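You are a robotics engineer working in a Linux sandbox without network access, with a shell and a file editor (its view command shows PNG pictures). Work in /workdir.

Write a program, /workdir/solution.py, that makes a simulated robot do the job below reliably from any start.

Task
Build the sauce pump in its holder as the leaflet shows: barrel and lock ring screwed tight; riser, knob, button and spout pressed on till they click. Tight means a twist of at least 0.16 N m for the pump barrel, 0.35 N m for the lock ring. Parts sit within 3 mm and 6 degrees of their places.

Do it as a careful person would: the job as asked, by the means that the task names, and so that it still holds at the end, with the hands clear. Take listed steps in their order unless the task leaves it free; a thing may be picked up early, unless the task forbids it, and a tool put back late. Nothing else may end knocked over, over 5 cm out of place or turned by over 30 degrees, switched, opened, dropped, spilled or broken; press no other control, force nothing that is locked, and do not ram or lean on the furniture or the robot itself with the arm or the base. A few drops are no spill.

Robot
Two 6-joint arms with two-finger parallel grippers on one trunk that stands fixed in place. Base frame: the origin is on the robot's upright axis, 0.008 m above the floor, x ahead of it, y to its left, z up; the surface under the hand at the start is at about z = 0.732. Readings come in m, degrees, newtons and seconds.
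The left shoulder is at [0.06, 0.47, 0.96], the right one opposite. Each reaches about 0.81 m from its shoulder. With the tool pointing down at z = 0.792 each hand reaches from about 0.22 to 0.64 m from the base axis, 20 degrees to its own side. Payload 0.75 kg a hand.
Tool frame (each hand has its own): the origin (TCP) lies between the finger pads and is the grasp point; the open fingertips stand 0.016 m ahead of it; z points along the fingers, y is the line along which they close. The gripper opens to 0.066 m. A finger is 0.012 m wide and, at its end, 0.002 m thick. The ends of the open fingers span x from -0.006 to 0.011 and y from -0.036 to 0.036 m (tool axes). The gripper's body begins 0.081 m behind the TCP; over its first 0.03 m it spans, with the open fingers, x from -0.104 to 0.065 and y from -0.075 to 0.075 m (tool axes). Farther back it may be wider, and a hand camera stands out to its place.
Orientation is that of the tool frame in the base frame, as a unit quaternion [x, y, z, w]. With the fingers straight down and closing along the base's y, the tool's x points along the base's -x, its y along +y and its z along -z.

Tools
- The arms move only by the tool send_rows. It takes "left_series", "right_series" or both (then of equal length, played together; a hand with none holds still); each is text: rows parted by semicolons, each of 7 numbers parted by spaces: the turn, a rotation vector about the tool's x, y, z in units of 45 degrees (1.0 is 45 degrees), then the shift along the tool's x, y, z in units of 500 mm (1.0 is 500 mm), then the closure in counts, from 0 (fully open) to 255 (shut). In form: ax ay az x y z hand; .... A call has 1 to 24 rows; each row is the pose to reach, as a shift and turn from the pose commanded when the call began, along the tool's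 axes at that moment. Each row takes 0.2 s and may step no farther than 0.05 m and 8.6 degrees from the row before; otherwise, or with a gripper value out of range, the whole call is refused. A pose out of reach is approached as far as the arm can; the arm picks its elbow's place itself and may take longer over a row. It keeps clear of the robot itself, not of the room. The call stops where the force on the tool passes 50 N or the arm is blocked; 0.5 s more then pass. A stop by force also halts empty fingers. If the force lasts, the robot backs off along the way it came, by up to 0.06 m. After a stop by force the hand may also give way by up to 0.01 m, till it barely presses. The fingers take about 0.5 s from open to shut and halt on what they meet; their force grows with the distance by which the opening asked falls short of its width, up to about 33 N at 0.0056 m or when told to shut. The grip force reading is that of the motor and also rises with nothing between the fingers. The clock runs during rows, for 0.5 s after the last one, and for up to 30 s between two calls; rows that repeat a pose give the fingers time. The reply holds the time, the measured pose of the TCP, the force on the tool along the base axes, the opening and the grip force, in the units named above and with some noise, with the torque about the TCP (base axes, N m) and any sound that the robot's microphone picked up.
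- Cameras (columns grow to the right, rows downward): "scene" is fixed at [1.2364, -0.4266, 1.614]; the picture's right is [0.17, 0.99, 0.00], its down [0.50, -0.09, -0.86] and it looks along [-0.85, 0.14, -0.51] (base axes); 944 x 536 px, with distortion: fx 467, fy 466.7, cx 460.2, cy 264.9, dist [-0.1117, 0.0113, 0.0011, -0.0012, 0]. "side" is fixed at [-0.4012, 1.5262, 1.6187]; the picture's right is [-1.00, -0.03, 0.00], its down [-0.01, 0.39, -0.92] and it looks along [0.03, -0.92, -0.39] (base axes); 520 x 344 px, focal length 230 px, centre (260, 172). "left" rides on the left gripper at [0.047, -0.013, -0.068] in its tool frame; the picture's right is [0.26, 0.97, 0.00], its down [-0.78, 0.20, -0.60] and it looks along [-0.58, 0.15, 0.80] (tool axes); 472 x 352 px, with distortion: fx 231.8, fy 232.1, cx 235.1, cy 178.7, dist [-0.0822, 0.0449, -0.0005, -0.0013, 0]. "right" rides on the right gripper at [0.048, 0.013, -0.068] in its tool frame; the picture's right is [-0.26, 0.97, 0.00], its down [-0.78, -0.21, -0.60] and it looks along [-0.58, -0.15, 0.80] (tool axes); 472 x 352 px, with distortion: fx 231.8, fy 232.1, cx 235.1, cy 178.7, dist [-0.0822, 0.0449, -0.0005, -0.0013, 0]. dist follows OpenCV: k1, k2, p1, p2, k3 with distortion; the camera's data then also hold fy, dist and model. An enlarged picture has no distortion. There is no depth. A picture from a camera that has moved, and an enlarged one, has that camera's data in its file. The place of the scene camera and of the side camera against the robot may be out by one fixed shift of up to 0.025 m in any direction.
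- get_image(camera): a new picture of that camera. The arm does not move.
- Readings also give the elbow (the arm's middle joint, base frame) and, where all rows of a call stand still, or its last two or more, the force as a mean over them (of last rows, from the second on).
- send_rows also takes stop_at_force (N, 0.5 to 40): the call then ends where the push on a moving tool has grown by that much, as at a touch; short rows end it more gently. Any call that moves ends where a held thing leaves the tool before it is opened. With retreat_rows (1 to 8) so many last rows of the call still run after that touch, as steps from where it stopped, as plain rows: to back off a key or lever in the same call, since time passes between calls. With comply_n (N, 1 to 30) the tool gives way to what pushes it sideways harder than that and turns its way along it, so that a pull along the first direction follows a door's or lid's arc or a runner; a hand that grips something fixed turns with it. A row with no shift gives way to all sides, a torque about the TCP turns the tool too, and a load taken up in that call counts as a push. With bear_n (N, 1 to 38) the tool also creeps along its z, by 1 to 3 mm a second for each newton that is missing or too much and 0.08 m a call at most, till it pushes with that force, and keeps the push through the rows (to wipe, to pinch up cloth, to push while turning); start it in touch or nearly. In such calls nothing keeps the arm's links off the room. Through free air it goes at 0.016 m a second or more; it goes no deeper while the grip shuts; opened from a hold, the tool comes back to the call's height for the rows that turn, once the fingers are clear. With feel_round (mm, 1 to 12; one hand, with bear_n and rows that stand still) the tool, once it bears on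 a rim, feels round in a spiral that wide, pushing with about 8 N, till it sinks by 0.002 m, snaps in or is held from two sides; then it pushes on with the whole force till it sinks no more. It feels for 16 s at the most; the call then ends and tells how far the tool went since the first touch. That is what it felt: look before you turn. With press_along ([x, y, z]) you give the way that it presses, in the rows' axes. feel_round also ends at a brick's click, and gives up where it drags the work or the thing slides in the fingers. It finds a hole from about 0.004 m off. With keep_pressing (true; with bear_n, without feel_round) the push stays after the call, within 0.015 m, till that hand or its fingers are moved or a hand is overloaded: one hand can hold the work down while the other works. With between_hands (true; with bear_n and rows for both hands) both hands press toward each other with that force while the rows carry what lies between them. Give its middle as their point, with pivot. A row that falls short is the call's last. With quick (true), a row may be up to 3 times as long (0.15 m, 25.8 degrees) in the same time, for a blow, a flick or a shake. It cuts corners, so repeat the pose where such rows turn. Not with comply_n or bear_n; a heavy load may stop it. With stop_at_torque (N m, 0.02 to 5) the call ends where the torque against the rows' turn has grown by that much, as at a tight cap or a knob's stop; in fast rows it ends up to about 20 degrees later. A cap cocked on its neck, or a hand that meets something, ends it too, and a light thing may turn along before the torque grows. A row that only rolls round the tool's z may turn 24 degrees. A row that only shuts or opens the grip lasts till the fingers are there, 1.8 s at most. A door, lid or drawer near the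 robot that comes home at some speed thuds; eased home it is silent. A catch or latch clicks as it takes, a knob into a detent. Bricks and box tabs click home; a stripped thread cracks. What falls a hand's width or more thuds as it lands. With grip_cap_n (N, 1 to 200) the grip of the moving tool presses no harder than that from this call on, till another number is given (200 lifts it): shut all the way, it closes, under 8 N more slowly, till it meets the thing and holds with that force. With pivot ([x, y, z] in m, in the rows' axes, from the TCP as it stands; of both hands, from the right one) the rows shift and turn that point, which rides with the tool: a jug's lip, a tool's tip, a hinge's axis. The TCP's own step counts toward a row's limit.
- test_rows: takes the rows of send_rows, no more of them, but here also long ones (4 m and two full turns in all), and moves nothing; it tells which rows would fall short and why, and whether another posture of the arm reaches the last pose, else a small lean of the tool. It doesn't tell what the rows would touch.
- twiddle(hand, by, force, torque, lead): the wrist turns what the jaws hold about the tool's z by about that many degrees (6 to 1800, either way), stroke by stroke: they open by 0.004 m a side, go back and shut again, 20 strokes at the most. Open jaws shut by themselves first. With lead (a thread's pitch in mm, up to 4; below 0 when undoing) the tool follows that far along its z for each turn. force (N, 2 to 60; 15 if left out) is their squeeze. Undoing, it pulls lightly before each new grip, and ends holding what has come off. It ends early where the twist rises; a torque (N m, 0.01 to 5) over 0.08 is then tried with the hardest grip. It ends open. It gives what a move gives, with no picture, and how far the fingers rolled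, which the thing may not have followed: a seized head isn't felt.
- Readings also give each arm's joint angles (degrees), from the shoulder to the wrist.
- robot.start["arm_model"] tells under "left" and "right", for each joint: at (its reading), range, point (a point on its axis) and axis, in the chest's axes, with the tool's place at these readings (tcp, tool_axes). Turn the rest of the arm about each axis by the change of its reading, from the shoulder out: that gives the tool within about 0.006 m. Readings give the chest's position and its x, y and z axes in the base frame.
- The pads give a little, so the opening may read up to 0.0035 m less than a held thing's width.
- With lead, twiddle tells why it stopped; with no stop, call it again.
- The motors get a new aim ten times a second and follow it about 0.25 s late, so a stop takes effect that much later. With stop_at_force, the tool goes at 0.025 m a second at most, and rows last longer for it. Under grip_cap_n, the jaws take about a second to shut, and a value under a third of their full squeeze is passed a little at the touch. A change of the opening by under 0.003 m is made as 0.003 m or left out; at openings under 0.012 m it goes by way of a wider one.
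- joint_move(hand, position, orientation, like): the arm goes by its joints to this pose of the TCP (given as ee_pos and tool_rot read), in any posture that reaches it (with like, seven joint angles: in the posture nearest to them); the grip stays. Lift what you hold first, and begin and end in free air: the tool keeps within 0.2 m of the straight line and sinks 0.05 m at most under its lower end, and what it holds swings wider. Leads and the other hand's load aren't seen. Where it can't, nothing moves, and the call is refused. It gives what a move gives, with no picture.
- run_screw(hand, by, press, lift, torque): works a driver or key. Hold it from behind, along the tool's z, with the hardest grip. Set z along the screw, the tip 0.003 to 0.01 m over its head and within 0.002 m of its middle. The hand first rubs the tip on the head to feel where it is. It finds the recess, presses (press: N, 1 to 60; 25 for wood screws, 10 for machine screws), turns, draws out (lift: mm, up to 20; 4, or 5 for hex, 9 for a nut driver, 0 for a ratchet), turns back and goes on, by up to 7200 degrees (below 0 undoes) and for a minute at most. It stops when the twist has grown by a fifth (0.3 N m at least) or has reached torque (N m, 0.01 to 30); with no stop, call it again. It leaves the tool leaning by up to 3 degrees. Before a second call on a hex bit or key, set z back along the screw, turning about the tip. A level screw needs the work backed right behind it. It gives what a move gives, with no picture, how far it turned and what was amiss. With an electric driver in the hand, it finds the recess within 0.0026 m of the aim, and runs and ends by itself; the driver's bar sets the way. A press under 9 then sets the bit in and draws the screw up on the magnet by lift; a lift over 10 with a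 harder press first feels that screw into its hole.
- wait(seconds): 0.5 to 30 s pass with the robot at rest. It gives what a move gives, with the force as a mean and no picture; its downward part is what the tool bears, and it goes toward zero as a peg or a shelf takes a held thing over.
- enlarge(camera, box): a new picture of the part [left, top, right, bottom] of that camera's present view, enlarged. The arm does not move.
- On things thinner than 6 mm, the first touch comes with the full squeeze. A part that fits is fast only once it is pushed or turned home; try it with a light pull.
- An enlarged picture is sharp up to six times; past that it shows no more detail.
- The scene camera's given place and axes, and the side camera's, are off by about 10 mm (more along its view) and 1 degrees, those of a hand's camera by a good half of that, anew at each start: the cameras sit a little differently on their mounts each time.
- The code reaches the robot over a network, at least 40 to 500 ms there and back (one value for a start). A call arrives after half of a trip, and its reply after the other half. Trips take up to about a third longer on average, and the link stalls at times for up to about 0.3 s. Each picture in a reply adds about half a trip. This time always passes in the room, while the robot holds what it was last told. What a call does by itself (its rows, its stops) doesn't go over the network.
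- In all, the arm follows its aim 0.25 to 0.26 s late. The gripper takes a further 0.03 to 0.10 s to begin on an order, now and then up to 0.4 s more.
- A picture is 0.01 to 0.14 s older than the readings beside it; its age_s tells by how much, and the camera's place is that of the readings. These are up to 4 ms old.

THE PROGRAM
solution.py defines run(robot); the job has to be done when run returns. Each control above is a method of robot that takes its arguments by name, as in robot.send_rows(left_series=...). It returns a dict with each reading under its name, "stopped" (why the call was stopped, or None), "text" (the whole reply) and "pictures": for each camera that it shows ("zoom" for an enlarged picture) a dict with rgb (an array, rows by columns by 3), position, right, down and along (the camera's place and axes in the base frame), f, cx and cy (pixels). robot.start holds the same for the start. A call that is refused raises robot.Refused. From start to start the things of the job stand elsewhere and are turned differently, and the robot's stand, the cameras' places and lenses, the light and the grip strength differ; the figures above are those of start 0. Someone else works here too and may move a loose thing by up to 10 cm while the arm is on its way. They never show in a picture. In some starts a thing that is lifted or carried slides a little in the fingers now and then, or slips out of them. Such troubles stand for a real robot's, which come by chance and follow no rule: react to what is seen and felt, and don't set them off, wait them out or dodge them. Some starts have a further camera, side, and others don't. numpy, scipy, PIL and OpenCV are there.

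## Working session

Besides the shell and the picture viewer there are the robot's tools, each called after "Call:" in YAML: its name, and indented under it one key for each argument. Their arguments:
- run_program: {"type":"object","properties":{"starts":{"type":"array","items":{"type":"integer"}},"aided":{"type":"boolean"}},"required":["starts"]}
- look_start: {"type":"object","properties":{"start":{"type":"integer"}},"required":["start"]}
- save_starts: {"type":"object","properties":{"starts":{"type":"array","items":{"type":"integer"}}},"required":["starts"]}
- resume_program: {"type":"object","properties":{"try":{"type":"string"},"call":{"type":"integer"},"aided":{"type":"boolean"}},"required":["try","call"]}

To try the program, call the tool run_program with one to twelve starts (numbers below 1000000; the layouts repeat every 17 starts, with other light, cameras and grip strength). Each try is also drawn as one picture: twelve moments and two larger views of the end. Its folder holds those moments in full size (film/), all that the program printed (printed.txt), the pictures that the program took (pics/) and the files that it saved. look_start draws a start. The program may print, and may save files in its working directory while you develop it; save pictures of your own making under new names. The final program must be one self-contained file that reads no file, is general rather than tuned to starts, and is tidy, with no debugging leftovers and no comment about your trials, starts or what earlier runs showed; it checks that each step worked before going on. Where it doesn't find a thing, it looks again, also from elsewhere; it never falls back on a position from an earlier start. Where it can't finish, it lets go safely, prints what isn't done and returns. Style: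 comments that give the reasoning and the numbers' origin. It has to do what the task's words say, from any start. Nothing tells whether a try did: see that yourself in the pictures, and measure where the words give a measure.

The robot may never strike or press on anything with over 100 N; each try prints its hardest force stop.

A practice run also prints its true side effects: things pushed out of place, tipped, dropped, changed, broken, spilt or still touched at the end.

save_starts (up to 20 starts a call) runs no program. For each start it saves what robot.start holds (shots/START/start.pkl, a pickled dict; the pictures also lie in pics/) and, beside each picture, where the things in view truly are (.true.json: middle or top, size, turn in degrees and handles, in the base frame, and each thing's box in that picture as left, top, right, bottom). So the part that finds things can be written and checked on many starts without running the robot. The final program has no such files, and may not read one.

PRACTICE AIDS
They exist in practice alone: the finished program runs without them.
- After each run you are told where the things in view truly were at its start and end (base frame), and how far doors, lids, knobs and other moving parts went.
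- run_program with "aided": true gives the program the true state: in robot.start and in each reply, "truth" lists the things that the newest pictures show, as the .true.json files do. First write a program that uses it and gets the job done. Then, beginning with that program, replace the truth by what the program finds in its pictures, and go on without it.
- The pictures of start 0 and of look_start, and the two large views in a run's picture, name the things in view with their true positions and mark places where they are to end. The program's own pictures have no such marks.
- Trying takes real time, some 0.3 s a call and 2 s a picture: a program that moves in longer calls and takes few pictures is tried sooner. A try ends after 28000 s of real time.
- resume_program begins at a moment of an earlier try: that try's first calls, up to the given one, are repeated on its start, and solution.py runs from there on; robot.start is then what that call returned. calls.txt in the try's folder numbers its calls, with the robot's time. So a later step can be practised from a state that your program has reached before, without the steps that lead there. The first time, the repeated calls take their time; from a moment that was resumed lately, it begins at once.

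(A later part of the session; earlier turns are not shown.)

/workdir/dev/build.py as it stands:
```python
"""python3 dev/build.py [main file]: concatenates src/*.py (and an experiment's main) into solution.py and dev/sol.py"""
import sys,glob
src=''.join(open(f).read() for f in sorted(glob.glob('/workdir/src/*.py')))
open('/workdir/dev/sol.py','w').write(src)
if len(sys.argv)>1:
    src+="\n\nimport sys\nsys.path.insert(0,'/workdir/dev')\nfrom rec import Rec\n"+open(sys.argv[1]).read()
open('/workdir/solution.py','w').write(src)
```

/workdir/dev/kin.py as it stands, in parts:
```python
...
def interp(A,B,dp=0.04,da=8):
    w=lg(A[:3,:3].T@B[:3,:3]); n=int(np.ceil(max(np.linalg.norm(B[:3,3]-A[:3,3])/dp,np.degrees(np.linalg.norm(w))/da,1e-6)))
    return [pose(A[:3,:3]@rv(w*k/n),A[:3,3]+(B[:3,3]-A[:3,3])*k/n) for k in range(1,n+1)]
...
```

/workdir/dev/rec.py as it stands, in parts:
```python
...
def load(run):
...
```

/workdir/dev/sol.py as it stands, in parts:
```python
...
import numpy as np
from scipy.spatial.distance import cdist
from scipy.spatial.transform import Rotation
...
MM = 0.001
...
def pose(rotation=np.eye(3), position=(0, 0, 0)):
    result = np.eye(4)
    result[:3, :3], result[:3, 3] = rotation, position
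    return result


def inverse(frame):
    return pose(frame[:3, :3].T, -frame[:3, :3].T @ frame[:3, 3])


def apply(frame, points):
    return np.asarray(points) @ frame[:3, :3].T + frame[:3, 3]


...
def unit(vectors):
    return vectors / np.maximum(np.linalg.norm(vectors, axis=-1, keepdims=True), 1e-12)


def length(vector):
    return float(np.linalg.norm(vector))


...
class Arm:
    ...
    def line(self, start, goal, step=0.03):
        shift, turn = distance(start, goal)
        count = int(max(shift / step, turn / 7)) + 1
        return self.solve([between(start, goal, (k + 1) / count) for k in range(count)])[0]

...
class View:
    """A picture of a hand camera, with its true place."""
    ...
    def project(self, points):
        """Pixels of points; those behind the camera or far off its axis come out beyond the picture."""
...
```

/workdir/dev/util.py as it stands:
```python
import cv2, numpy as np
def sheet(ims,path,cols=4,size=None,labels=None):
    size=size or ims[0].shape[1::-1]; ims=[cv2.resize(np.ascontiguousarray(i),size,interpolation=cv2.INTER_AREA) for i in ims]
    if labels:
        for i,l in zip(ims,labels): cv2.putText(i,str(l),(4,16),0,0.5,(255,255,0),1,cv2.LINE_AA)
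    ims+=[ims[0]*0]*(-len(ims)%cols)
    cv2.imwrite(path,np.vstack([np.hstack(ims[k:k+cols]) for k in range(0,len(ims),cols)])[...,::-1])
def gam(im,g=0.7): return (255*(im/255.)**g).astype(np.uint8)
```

View /workdir/tmp/a.png

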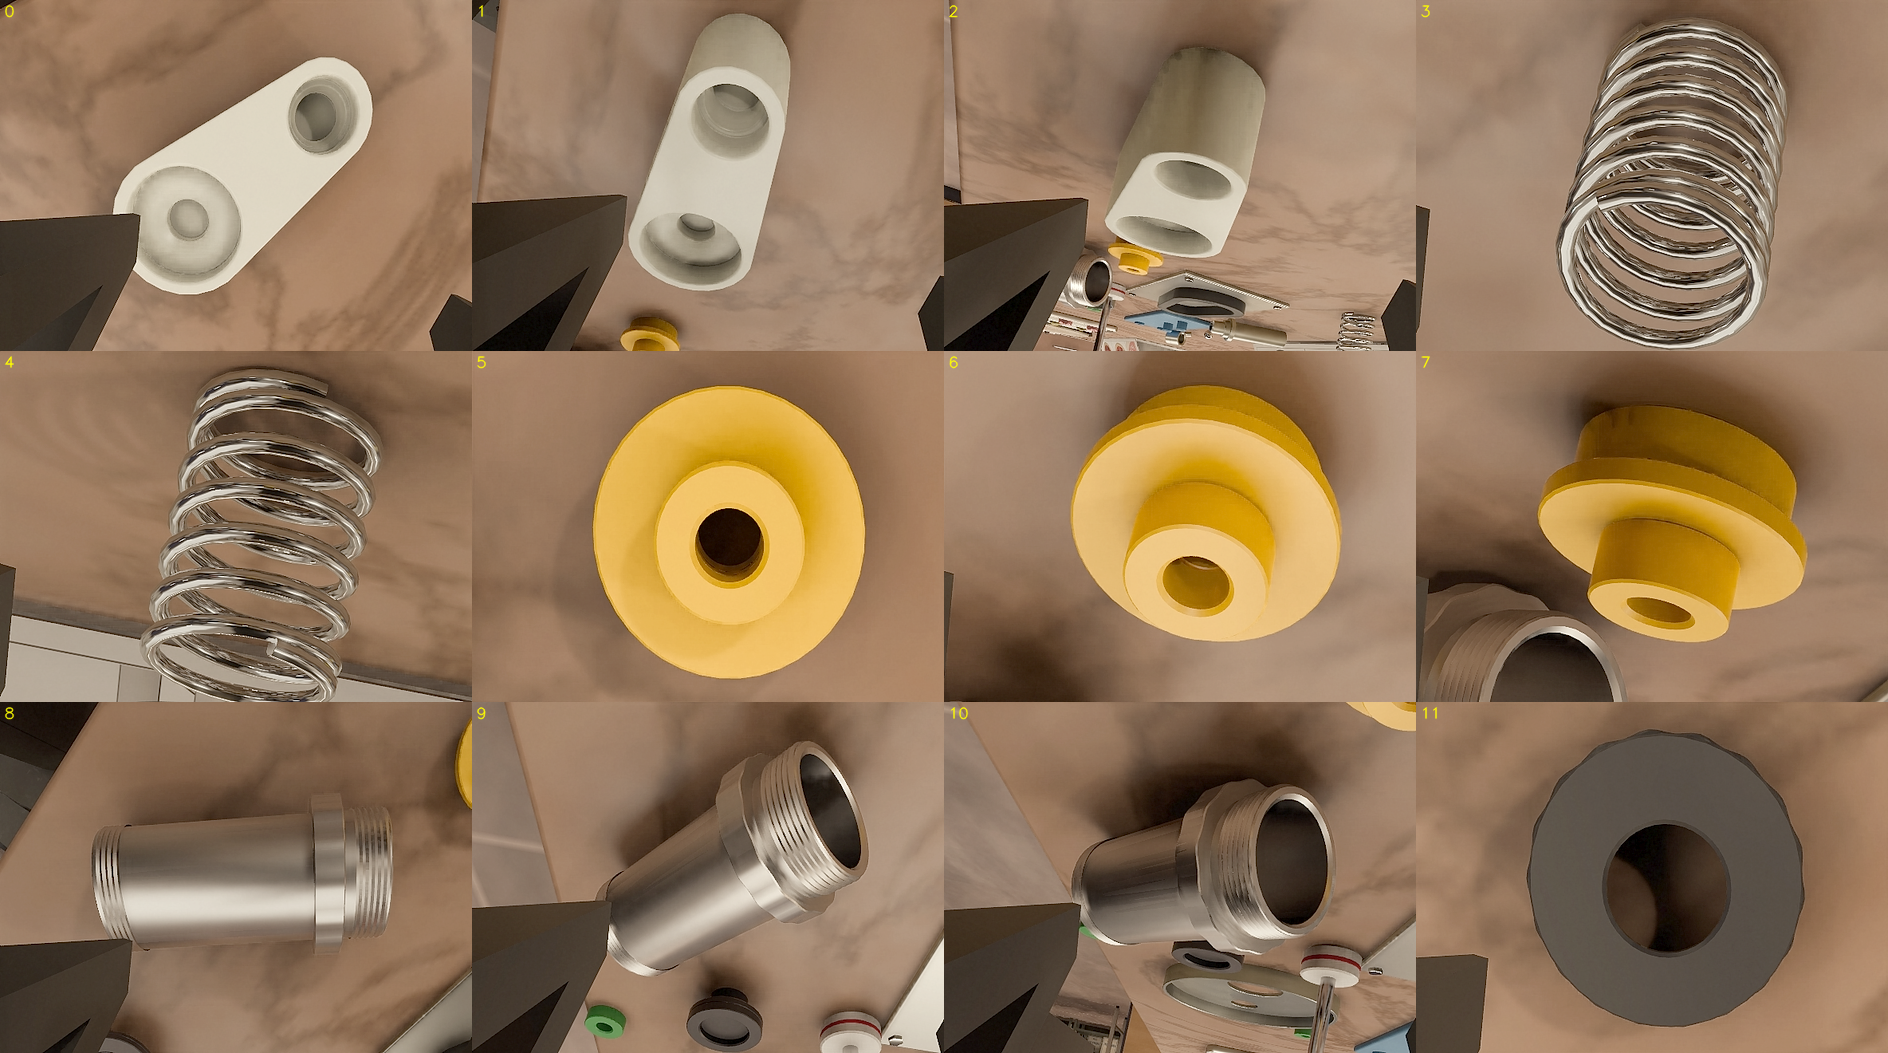

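View /workdir/tmp/b.png

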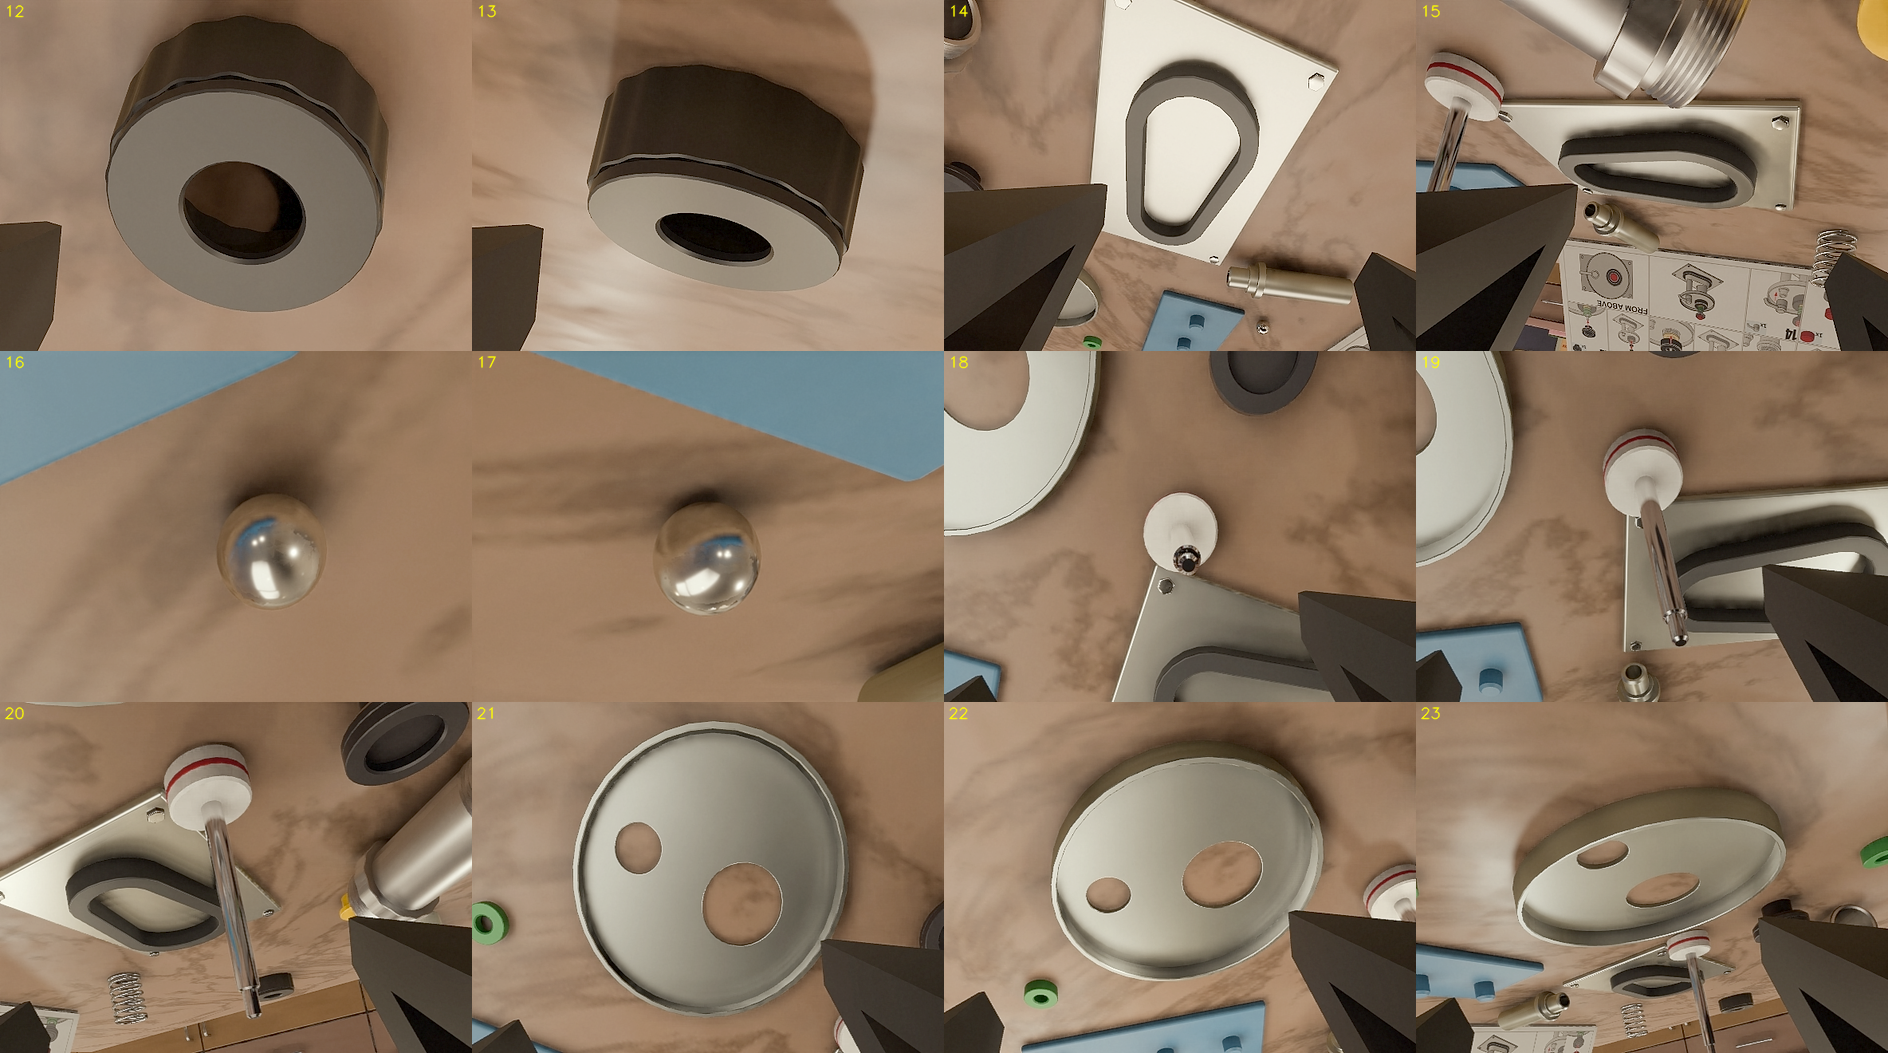

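View /workdir/tmp/c.png

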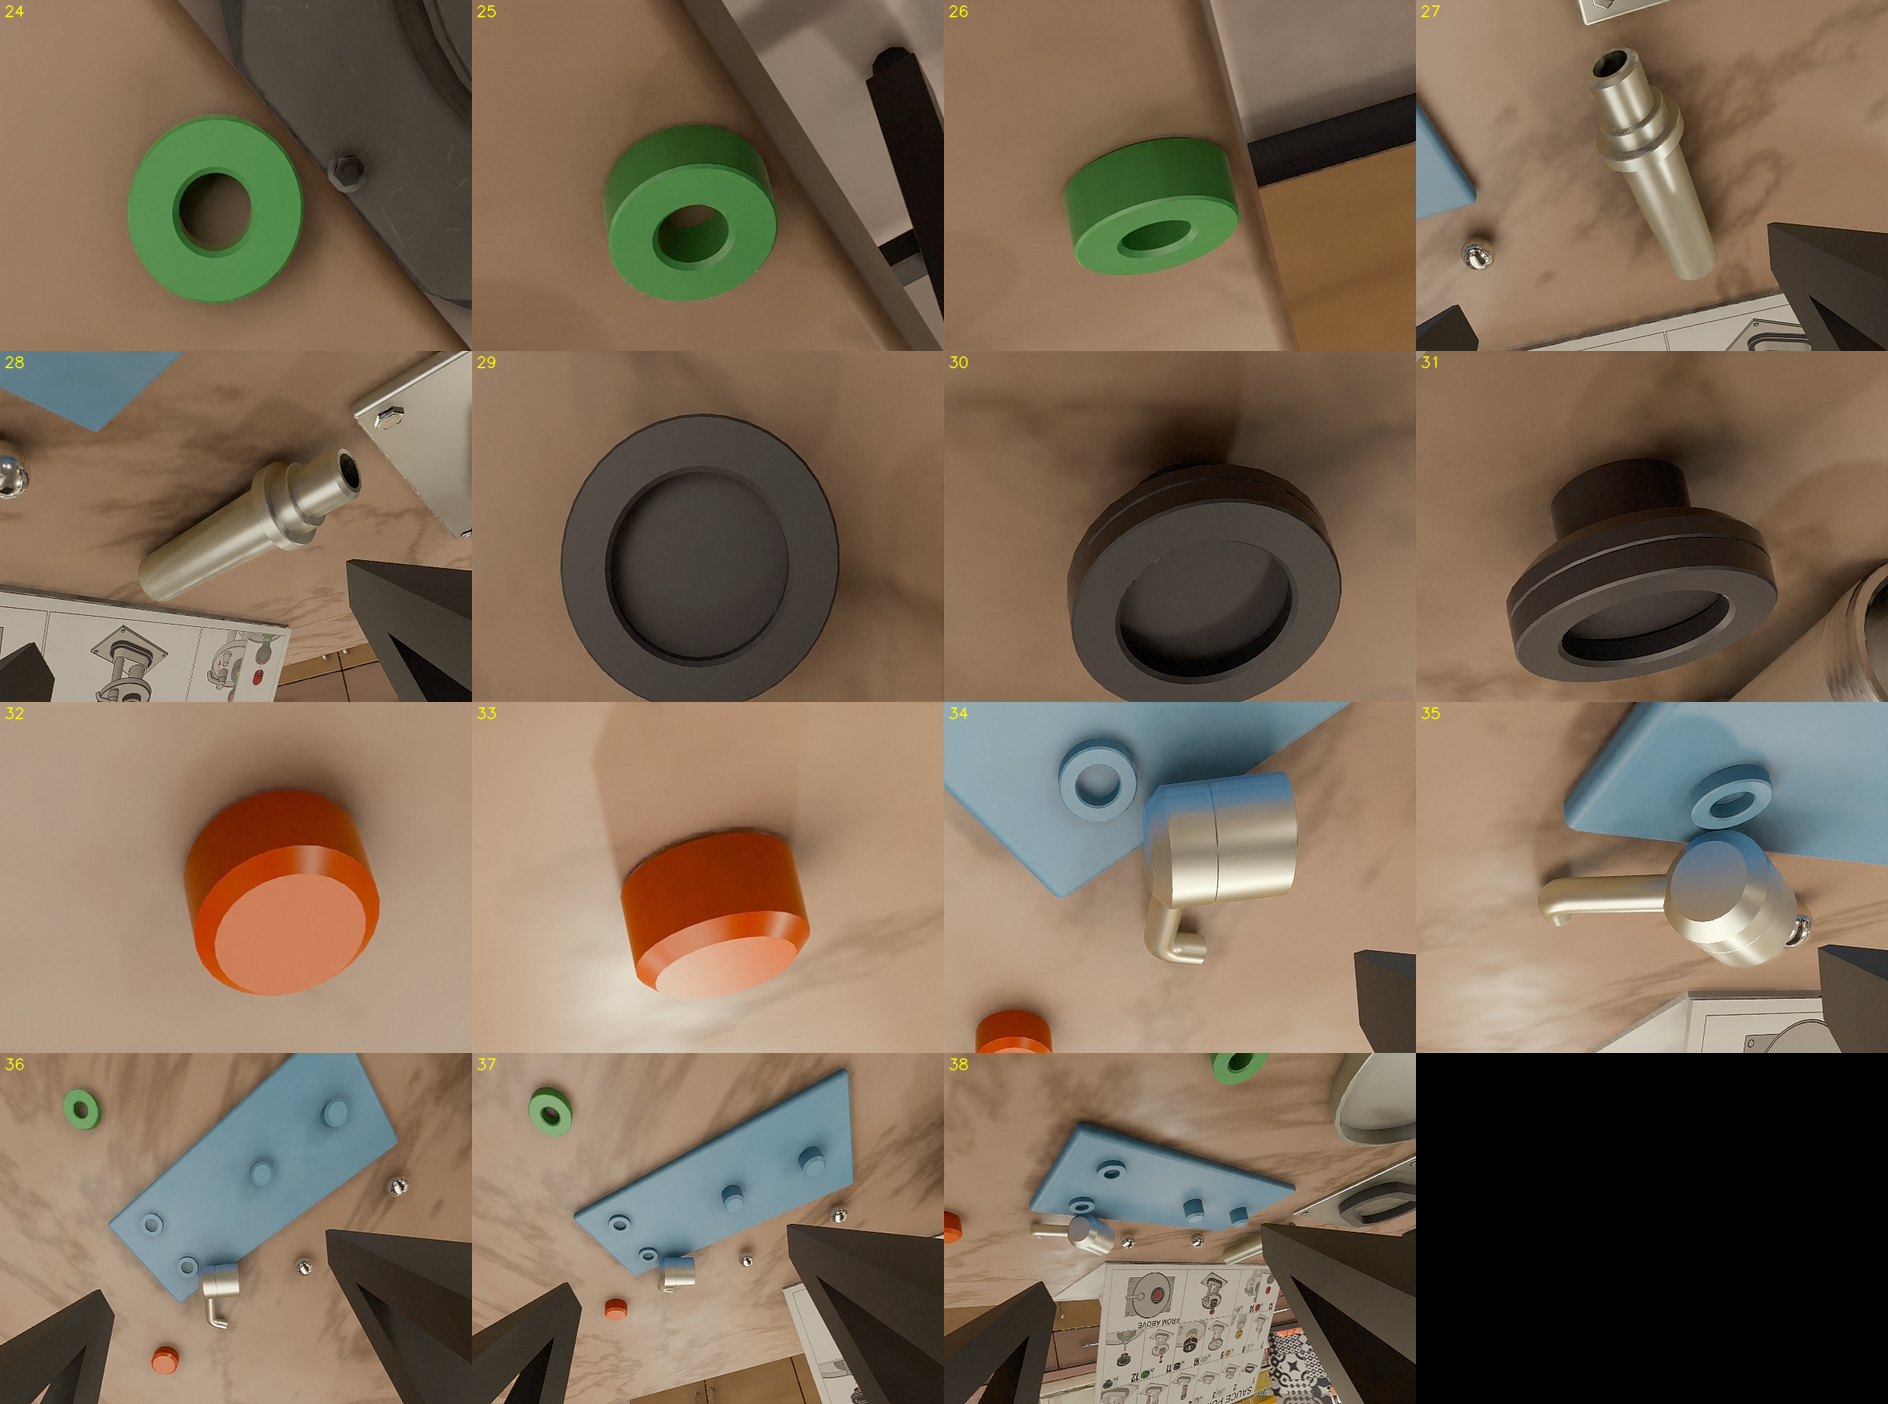

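View /workdir/tmp/leaf0.png

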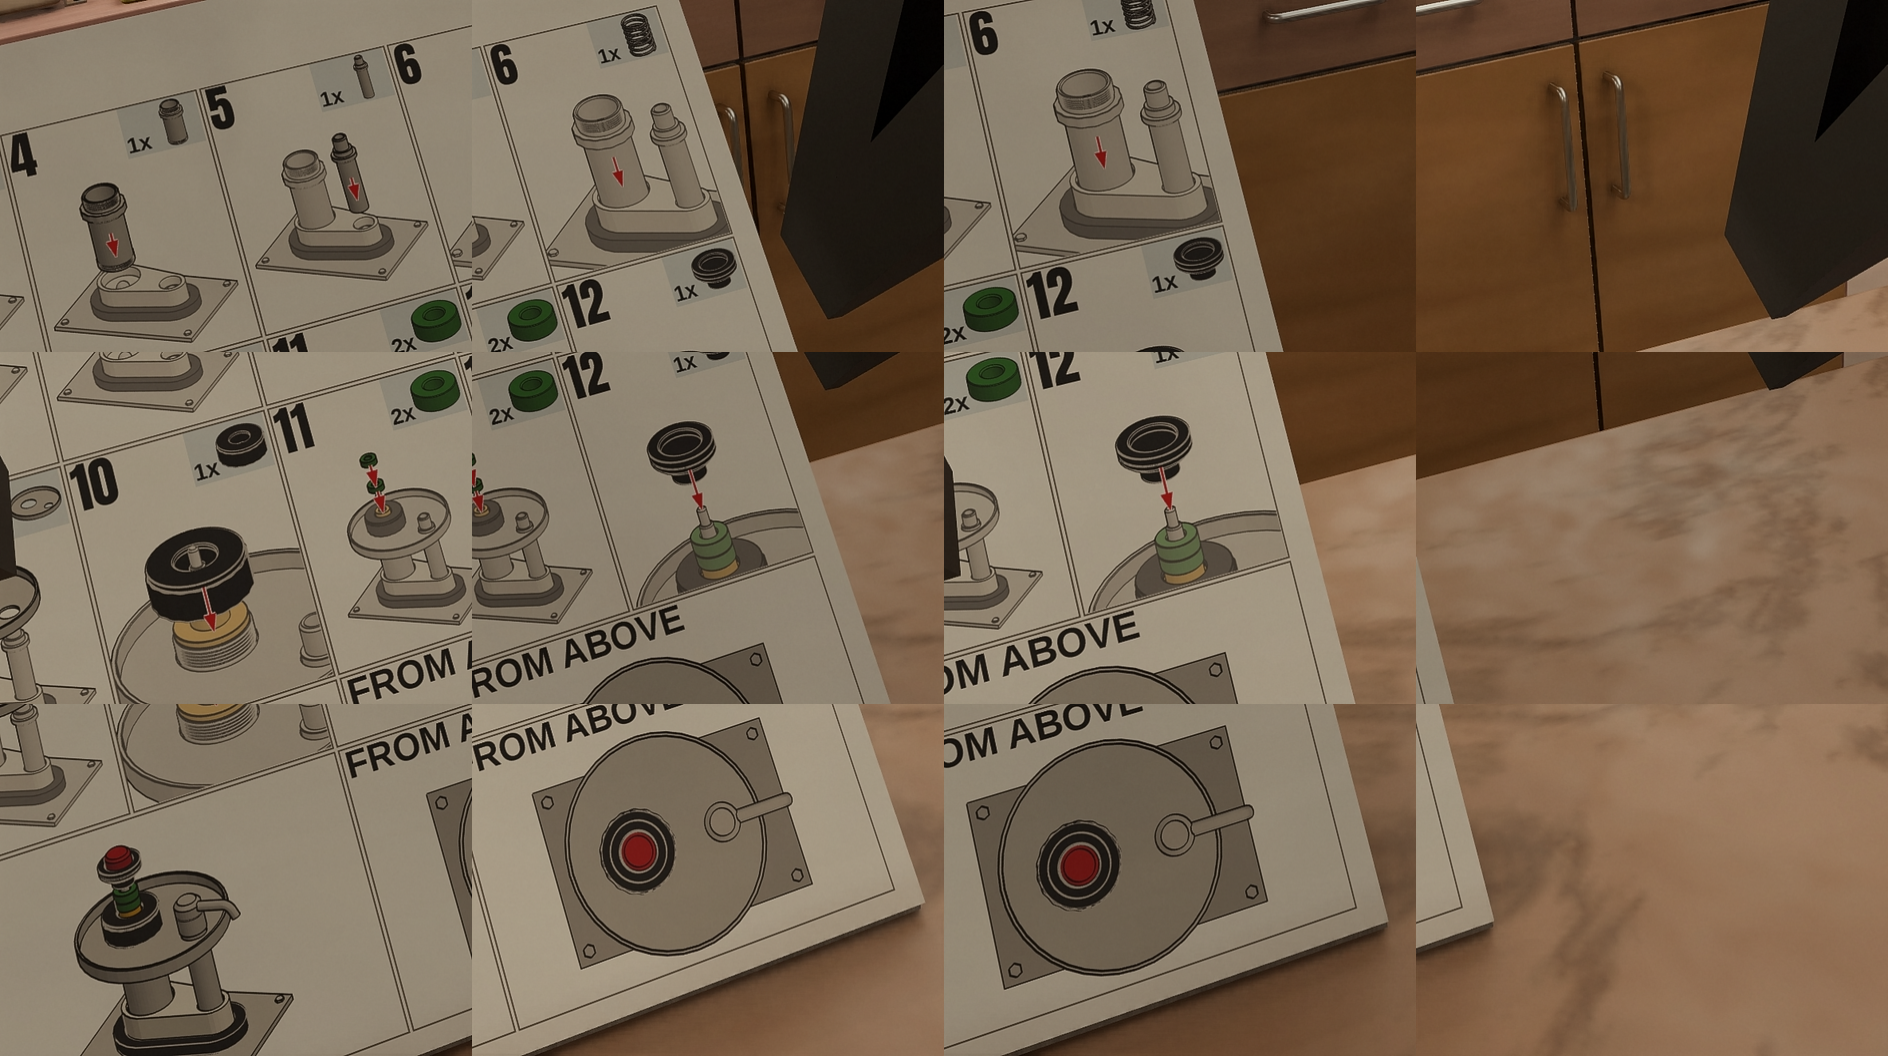

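View /workdir/tmp/g.png

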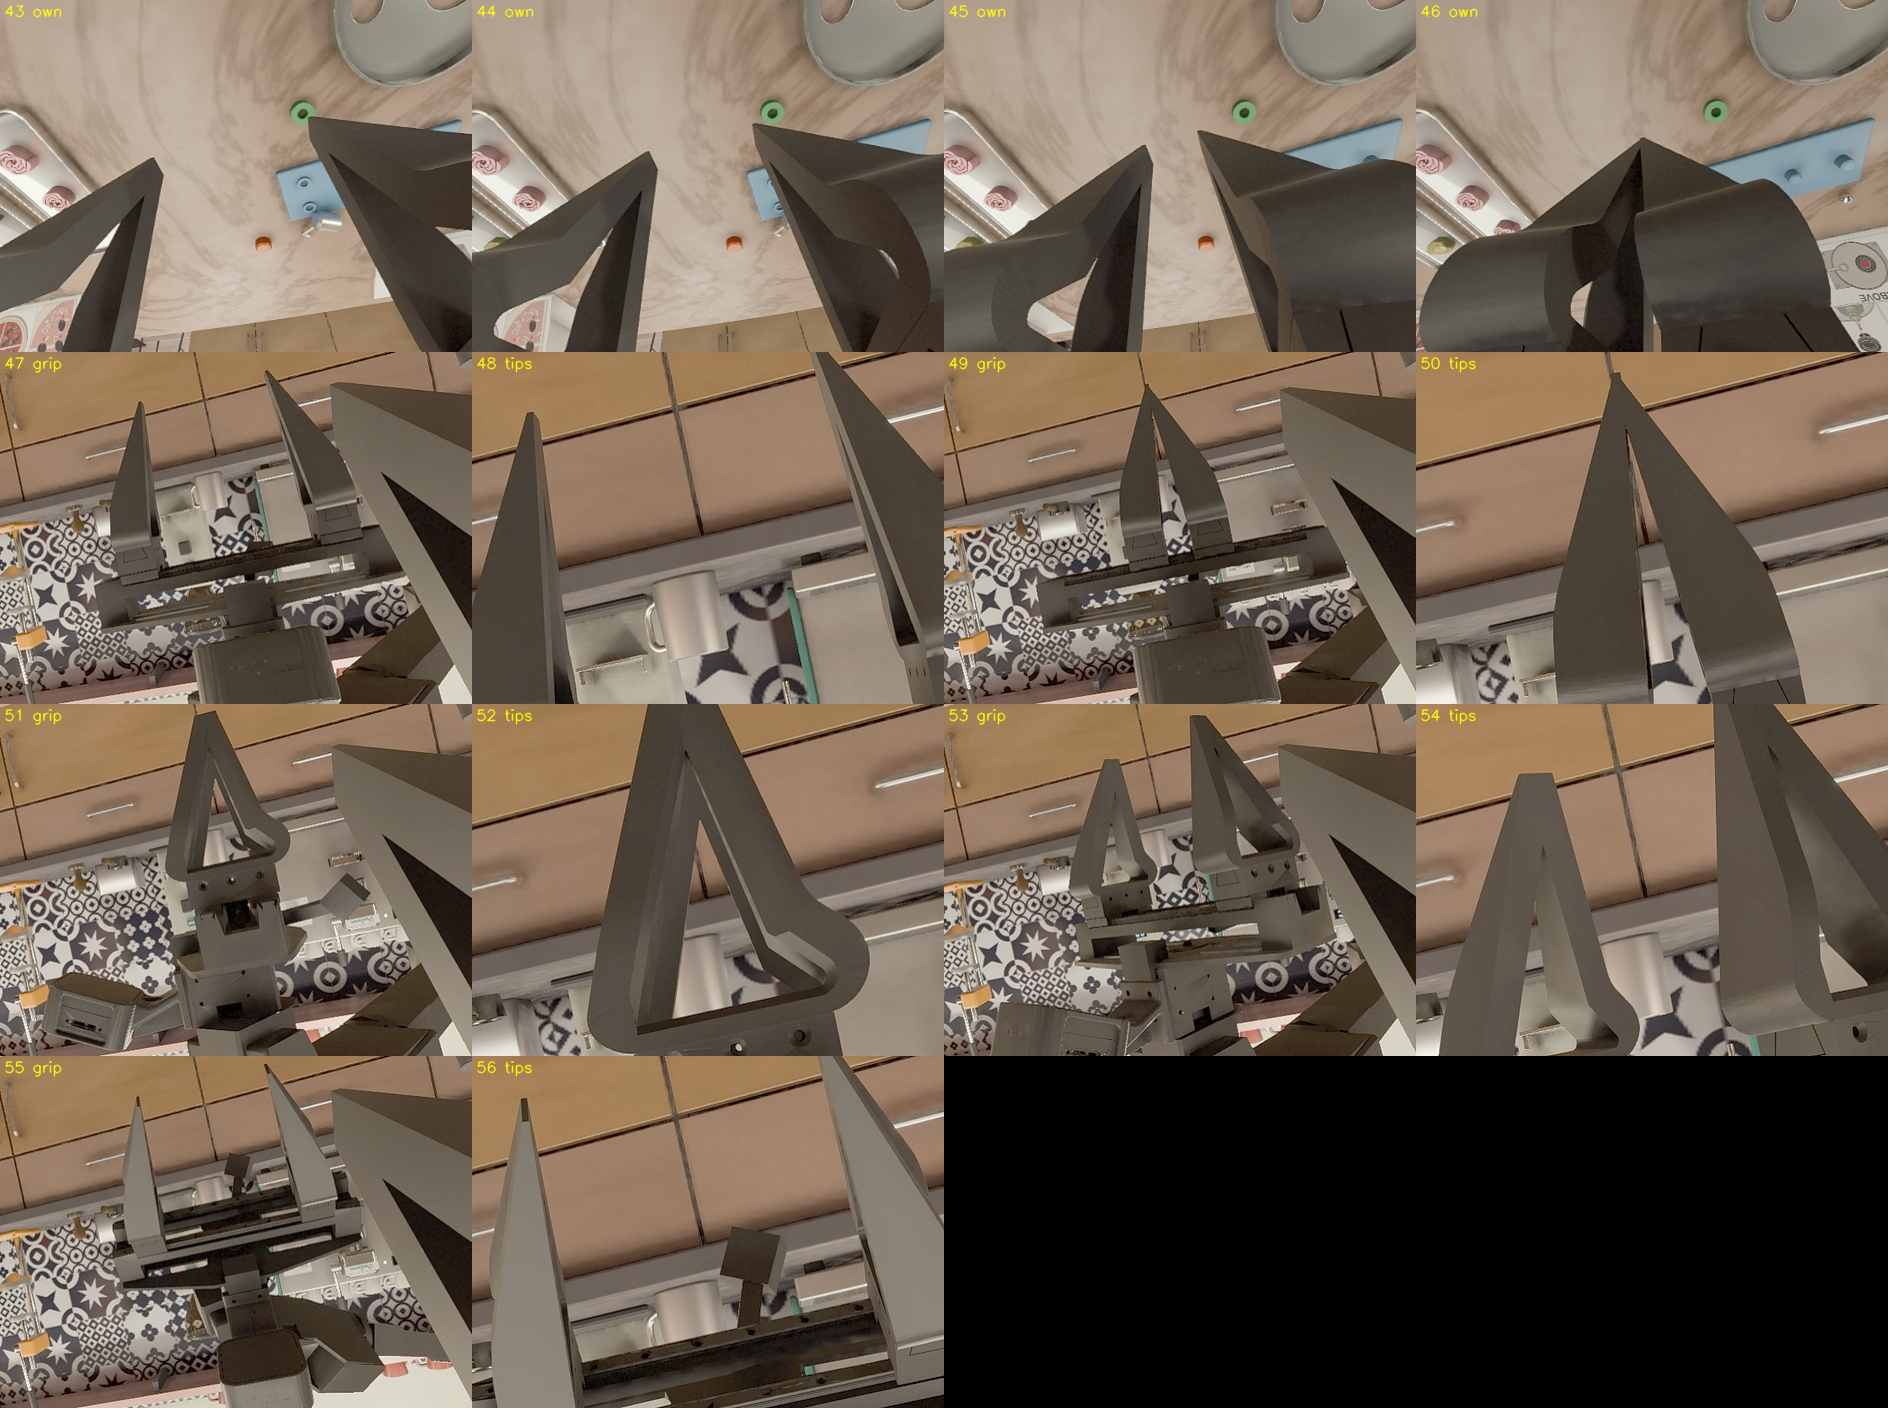

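```bash
cd /workdir && cat > src/e_shapes.py <<'E'


# ---------------------------------------------------------------- shapes
# A shape tells how far a point lies from it (for collisions and hidden lines) and which lines a camera sees on it.
# Dimensions are given in millimetres.

def outline(*discs):
    """Points and outward normals round the convex hull of discs (x, y, radius)."""
    discs = np.array(discs, float) * MM
    angles = np.radians(np.arange(0, 360, 0.25))
    normals = np.c_[np.cos(angles), np.sin(angles)]
    outermost = discs[np.argmax(normals @ discs[:, :2].T + discs[:, 2], axis=1)]
    return outermost[:, :2] + outermost[:, 2:] * normals, normals


def rectangle(long, wide):
    return [(x * long / 2, y * wide / 2, 0) for x in (-1, 1) for y in (-1, 1)]


class Swept:
    """A profile of (radius, height) corners swept round the z axis, or round a core given as a hull of discs.

    The profile runs outward, up and inward; one that begins and ends at radius 0 fills its core.
    """
    CELL = 0.2 * MM

    def __init__(self, profile, core=((0, 0, 0),), at=(0, 0, 0), rotation=np.eye(3)):
        self.corners = np.array(profile, float) * MM
        self.frame = pose(rotation, np.array(at) * MM)
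        self.core, self.normals = outline(*core)
        self.round = len(core) == 1
        self.solid = self.corners[0, 0] == 0
        closed = self.corners.copy()
        if self.solid:
            closed = np.vstack([[-1, closed[0, 1]], closed, [-1, closed[-1, 1]]])
        self.low, self.high = self.corners.min(0) - 5 * MM, self.corners.max(0) + 5 * MM
        grid = np.stack(np.meshgrid(*[np.arange(a, b + self.CELL, self.CELL) for a, b in zip(self.low, self.high)],
                                    indexing="ij"), -1)
        nearest, crossings = np.inf, 0
        for a, b in zip(closed, np.roll(closed, -1, axis=0)):
            offset = grid - a
            share = np.clip(offset @ (b - a) / ((b - a) @ (b - a)), 0, 1)
            nearest = np.minimum(nearest, np.linalg.norm(offset - share[..., None] * (b - a), axis=-1))
            left = offset[..., 1] * (b - a)[0] > offset[..., 0] * (b - a)[1]
            crossings += ((a[1] > grid[..., 1]) != (b[1] > grid[..., 1])) & (left == (b[1] > a[1]))
        self.field = np.where(crossings % 2, -nearest, nearest)
        self.points = apply(self.frame, np.vstack([self.ring(r, z, 2 * MM)[0] for r, z in self.corners]))

    def depth(self, points):
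        local = (points - self.frame[:3, 3]) @ self.frame[:3, :3]
        if self.round:
            radius = np.hypot(local[..., 0], local[..., 1])
        else:
            normals = self.normals[::20]
            radius = (local[..., :2] @ normals.T - (self.core[::20] * normals).sum(1)).max(-1)
        r, z = np.clip(radius, self.low[0], self.high[0]), np.clip(local[..., 2], self.low[1], self.high[1])
        near = self.field[((r - self.low[0]) / self.CELL + 0.5).astype(int),
                          ((z - self.low[1]) / self.CELL + 0.5).astype(int)]
        return near + np.hypot(np.maximum(radius - r, 0 if self.solid else r - radius), local[..., 2] - z)

    def ring(self, radius, height, step):
        """Evenly spaced points, with tangents, on the line that one corner of the profile draws."""
        path = self.core + max(radius, 0.01 * MM) * self.normals
        path = np.vstack([path, path[:1]])
        run = np.r_[0, np.cumsum(np.linalg.norm(np.diff(path, axis=0), axis=1))]
        count = int(run[-1] / step) + 1
        marks = (np.arange(count) + 0.5) * run[-1] / count
        turn = np.interp(marks, run, np.linspace(0, 2 * np.pi, len(run)))
        return (np.c_[np.interp(marks, run, path[:, 0]), np.interp(marks, run, path[:, 1]), np.full(count, height)],
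                np.c_[-np.sin(turn), np.cos(turn), np.zeros(count)])

    def lines(self, eye, step):
        """Points and tangents of the corners' rings, and of the outlines where the faces turn away from the eye."""
        eye = (eye - self.frame[:3, 3]) @ self.frame[:3, :3]
        found = [self.ring(r, z, step) for r, z in self.corners if r > 0]
        out = ((eye[:2] - self.core) * self.normals).sum(1)
        for a, b in zip(self.corners, np.roll(self.corners, -1, axis=0)):
            if abs(b[1] - a[1]) < 0.5 * step or a[0] == b[0] == 0:
                continue
            facing = (b[1] - a[1]) * (out - a[0]) - (b[0] - a[0]) * (eye[2] - a[1]) > 0
            count = int(length(b - a) / step) + 1
            for k in np.nonzero(facing != np.roll(facing, 1))[0]:
                start, end = (np.r_[self.core[k] + r * self.normals[k], z] for r, z in (a, b))
                found.append((start + np.outer((np.arange(count) + 0.5) / count, end - start),
                              np.tile(unit(end - start), (count, 1))))
        points, tangents = (np.vstack(column) for column in zip(*found))
        return apply(self.frame, points), tangents @ self.frame[:3, :3].T


class Wire:
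    """All points within a radius of a path: a bent tube or, if the path is one point, a ball."""

    def __init__(self, path, radius):
        path, self.radius = np.array(path, float) * MM, radius * MM
        run = np.r_[0, np.cumsum(np.linalg.norm(np.diff(path, axis=0), axis=1))]
        marks = np.linspace(0, run[-1], int(run[-1] / (0.5 * MM)) + 1)
        self.path = np.stack([np.interp(marks, run, column) for column in path.T], -1)
        self.tree = cKDTree(self.path)
        ways = unit(np.array([way for way in np.ndindex(3, 3, 3) if way != (1, 1, 1)]) - 1.0)
        self.points = (self.path[::8, None] + self.radius * ways).reshape(-1, 3)

    def depth(self, points):
        return self.tree.query(points)[0] - self.radius

    def lines(self, eye, step):
        if len(self.path) == 1:
            sight = unit(self.path - eye)
            first = unit(np.cross(sight, [0.6, 0.7, 0.1]))
            angles = np.arange(0, 2 * np.pi, step / self.radius)[:, None]
            middles, sides = self.path, np.cos(angles) * first + np.sin(angles) * np.cross(sight, first)
        else:
            every = slice(None, None, max(int(step / (0.5 * MM)), 1))
            middles, sight = np.tile(self.path[every], (2, 1)), np.tile(unit(self.path[every] - eye), (2, 1))
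            ahead = np.gradient(self.path, axis=0)[every]
            sides = unit(np.cross(sight, np.vstack([ahead, -ahead])))
        sine = self.radius / np.linalg.norm(middles - eye, axis=1, keepdims=True)
        return middles + self.radius * (sides * np.sqrt(1 - sine ** 2) - sight * sine), np.cross(sight, sides)


class Shape:
    """Solids, less cavities."""

    def __init__(self, *solids, cavities=()):
        self.solids, self.cavities = solids, cavities
        self.points = np.vstack([solid.points for solid in solids])
        self.middle = (self.points.min(0) + self.points.max(0)) / 2
        self.radius = np.linalg.norm(self.points - self.middle, axis=1).max()

    def depth(self, points):
        inner = np.min([solid.depth(points) for solid in self.solids], axis=0)
        return np.max([inner] + [-cavity.depth(points) for cavity in self.cavities], axis=0)

    def lines(self, eye, step):
        found = [piece.lines(eye, step) for piece in (*self.solids, *self.cavities)]
        points, tangents = (np.vstack(column) for column in zip(*found))
        keep = np.abs(self.depth(points)) < 0.25 * MM
        return points[keep], tangents[keep]

    def hides(self, points, eye):
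        """Whether the shape stands between these points and the eye, found by stepping along each sight line."""
        ways = unit(eye - points)
        nearest = ((self.middle - points) * ways).sum(1)
        half = self.radius ** 2 - ((points + nearest[:, None] * ways - self.middle) ** 2).sum(1)
        half = np.sqrt(np.maximum(half, 0))
        gone = np.maximum(nearest - half, 0.8 * MM)
        end = np.minimum(nearest + half, np.linalg.norm(eye - points, axis=1))
        hidden, going = np.zeros(len(points), bool), np.nonzero(gone < end)[0]
        for count in range(40):
            if not len(going):
                break
            depth = self.depth(points[going] + gone[going, None] * ways[going])
            hidden[going] = depth < -0.2 * MM
            gone[going] += np.maximum(depth, (0.6 + 0.05 * count) * MM)
            going = going[~hidden[going] & (gone[going] < end[going])]
        return hidden
E
sed -i 's/^from scipy.spatial.distance import cdist/from scipy.spatial import ConvexHull, cKDTree\nfrom scipy.spatial.distance import cdist/' src/a_geometry.py
python3 dev/build.py
cat > dev/mv9.py <<'E'
"""views of model.pkl as View objects"""
import pickle,sys
sys.path.insert(0,'/workdir/dev')
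from sol import *
from util import *
M=pickle.load(open('/workdir/runs/009_start0/model.pkl','rb'))
def mk(o):
    v=View.__new__(View); v.rgb=o['rgb']; v.place=o['place'].copy(); v.eye=v.place[:3,3]; v.focal=o['focal']; v.centre=o['centre']; v.dist=o['dist']; v.tool=o['tool']; v.gap=o['gap']; v.tools=o['tools']; v.gaps=o['gaps']; v.name=o['arm']
    return v
V=[mk(o) for o in M['out']]; TABLE=M['table']
def rect(v,F,xr,yr,cell,grid=10,g=0.6):
    """picture on plane z=0 of frame F; x right, y up, mm"""
    x,y=np.meshgrid(np.arange(xr[0],xr[1],cell),np.arange(yr[1],yr[0],-cell))
    px=v.project(apply(F,np.stack([x,y,0*x],-1)*MM)).astype(np.float32)
    im=gam(cv2.remap(v.rgb,px,None,cv2.INTER_CUBIC),g); ov=im.copy()
    for a in np.arange(np.ceil(xr[0]/grid)*grid,xr[1],grid):
        c=int((a-xr[0])/cell); cv2.line(ov,(c,0),(c,im.shape[0]),(0,255,255) if a else (255,0,0),1)
    for a in np.arange(np.ceil(yr[0]/grid)*grid,yr[1],grid):
        c=int((yr[1]-a)/cell); cv2.line(ov,(0,c),(im.shape[1],c),(0,255,255) if a else (255,0,0),1)
    im=cv2.addWeighted(im,.7,ov,.3,0)
    for a in np.arange(np.ceil(xr[0]/grid)*grid,xr[1],grid): cv2.putText(im,f'{a:g}',(int((a-xr[0])/cell)+1,im.shape[0]-3),0,0.33,(255,255,0),1,cv2.LINE_AA)
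    for a in np.arange(np.ceil(yr[0]/grid)*grid,yr[1],grid): cv2.putText(im,f'{a:g}',(1,int((yr[1]-a)/cell)-2),0,0.33,(255,255,0),1,cv2.LINE_AA)
    return im
def hcat(ims,path):
    h=max(i.shape[0] for i in ims); cv2.imwrite(path,np.hstack([np.pad(i,((0,h-i.shape[0]),(0,4),(0,0))) for i in ims])[...,::-1])
E
python3 - <<'E'
import sys; sys.path.insert(0,'dev')
from mv9 import *
for i in range(47,57):
    v=V[i]; print(i,(apply(inverse(v.tools[0]),v.eye)*1e3).round(0),v.gaps[0])
def XZ(T,y): return T@pose(np.column_stack([[1,0,0],[0,0,1],[0,-1,0]]),[0,y*MM,0])
def YZ(T,x): return T@pose(np.column_stack([[0,1,0],[0,0,1],[1,0,0]]),[x*MM,0,0])
s=np.sign(apply(inverse(V[51].tools[0]),V[51].eye)[1])
hcat([rect(V[51],XZ(V[51].tools[0],0),(-130,90),(-190,30),0.3),rect(V[52],XZ(V[52].tools[0],36*s),(-35,45),(-80,25),0.15,5),rect(V[50],YZ(V[50].tools[0],0),(-40,40),(-80,25),0.15,5)],'tmp/a.png')
E
```

```text
47 [-299.    2.  -55.] 0.066
48 [-299.    2.  -55.] 0.066
49 [-298.   -0.  -56.] 0.0
50 [-298.   -0.  -56.] 0.0
51 [   1. -300.  -61.] 0.066
52 [   1. -300.  -61.] 0.066
53 [-213. -210.  -57.] 0.066
54 [-213. -210.  -57.] 0.066
55 [-255.    2.  169.] 0.066
56 [-255.    2.  169.] 0.066
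```

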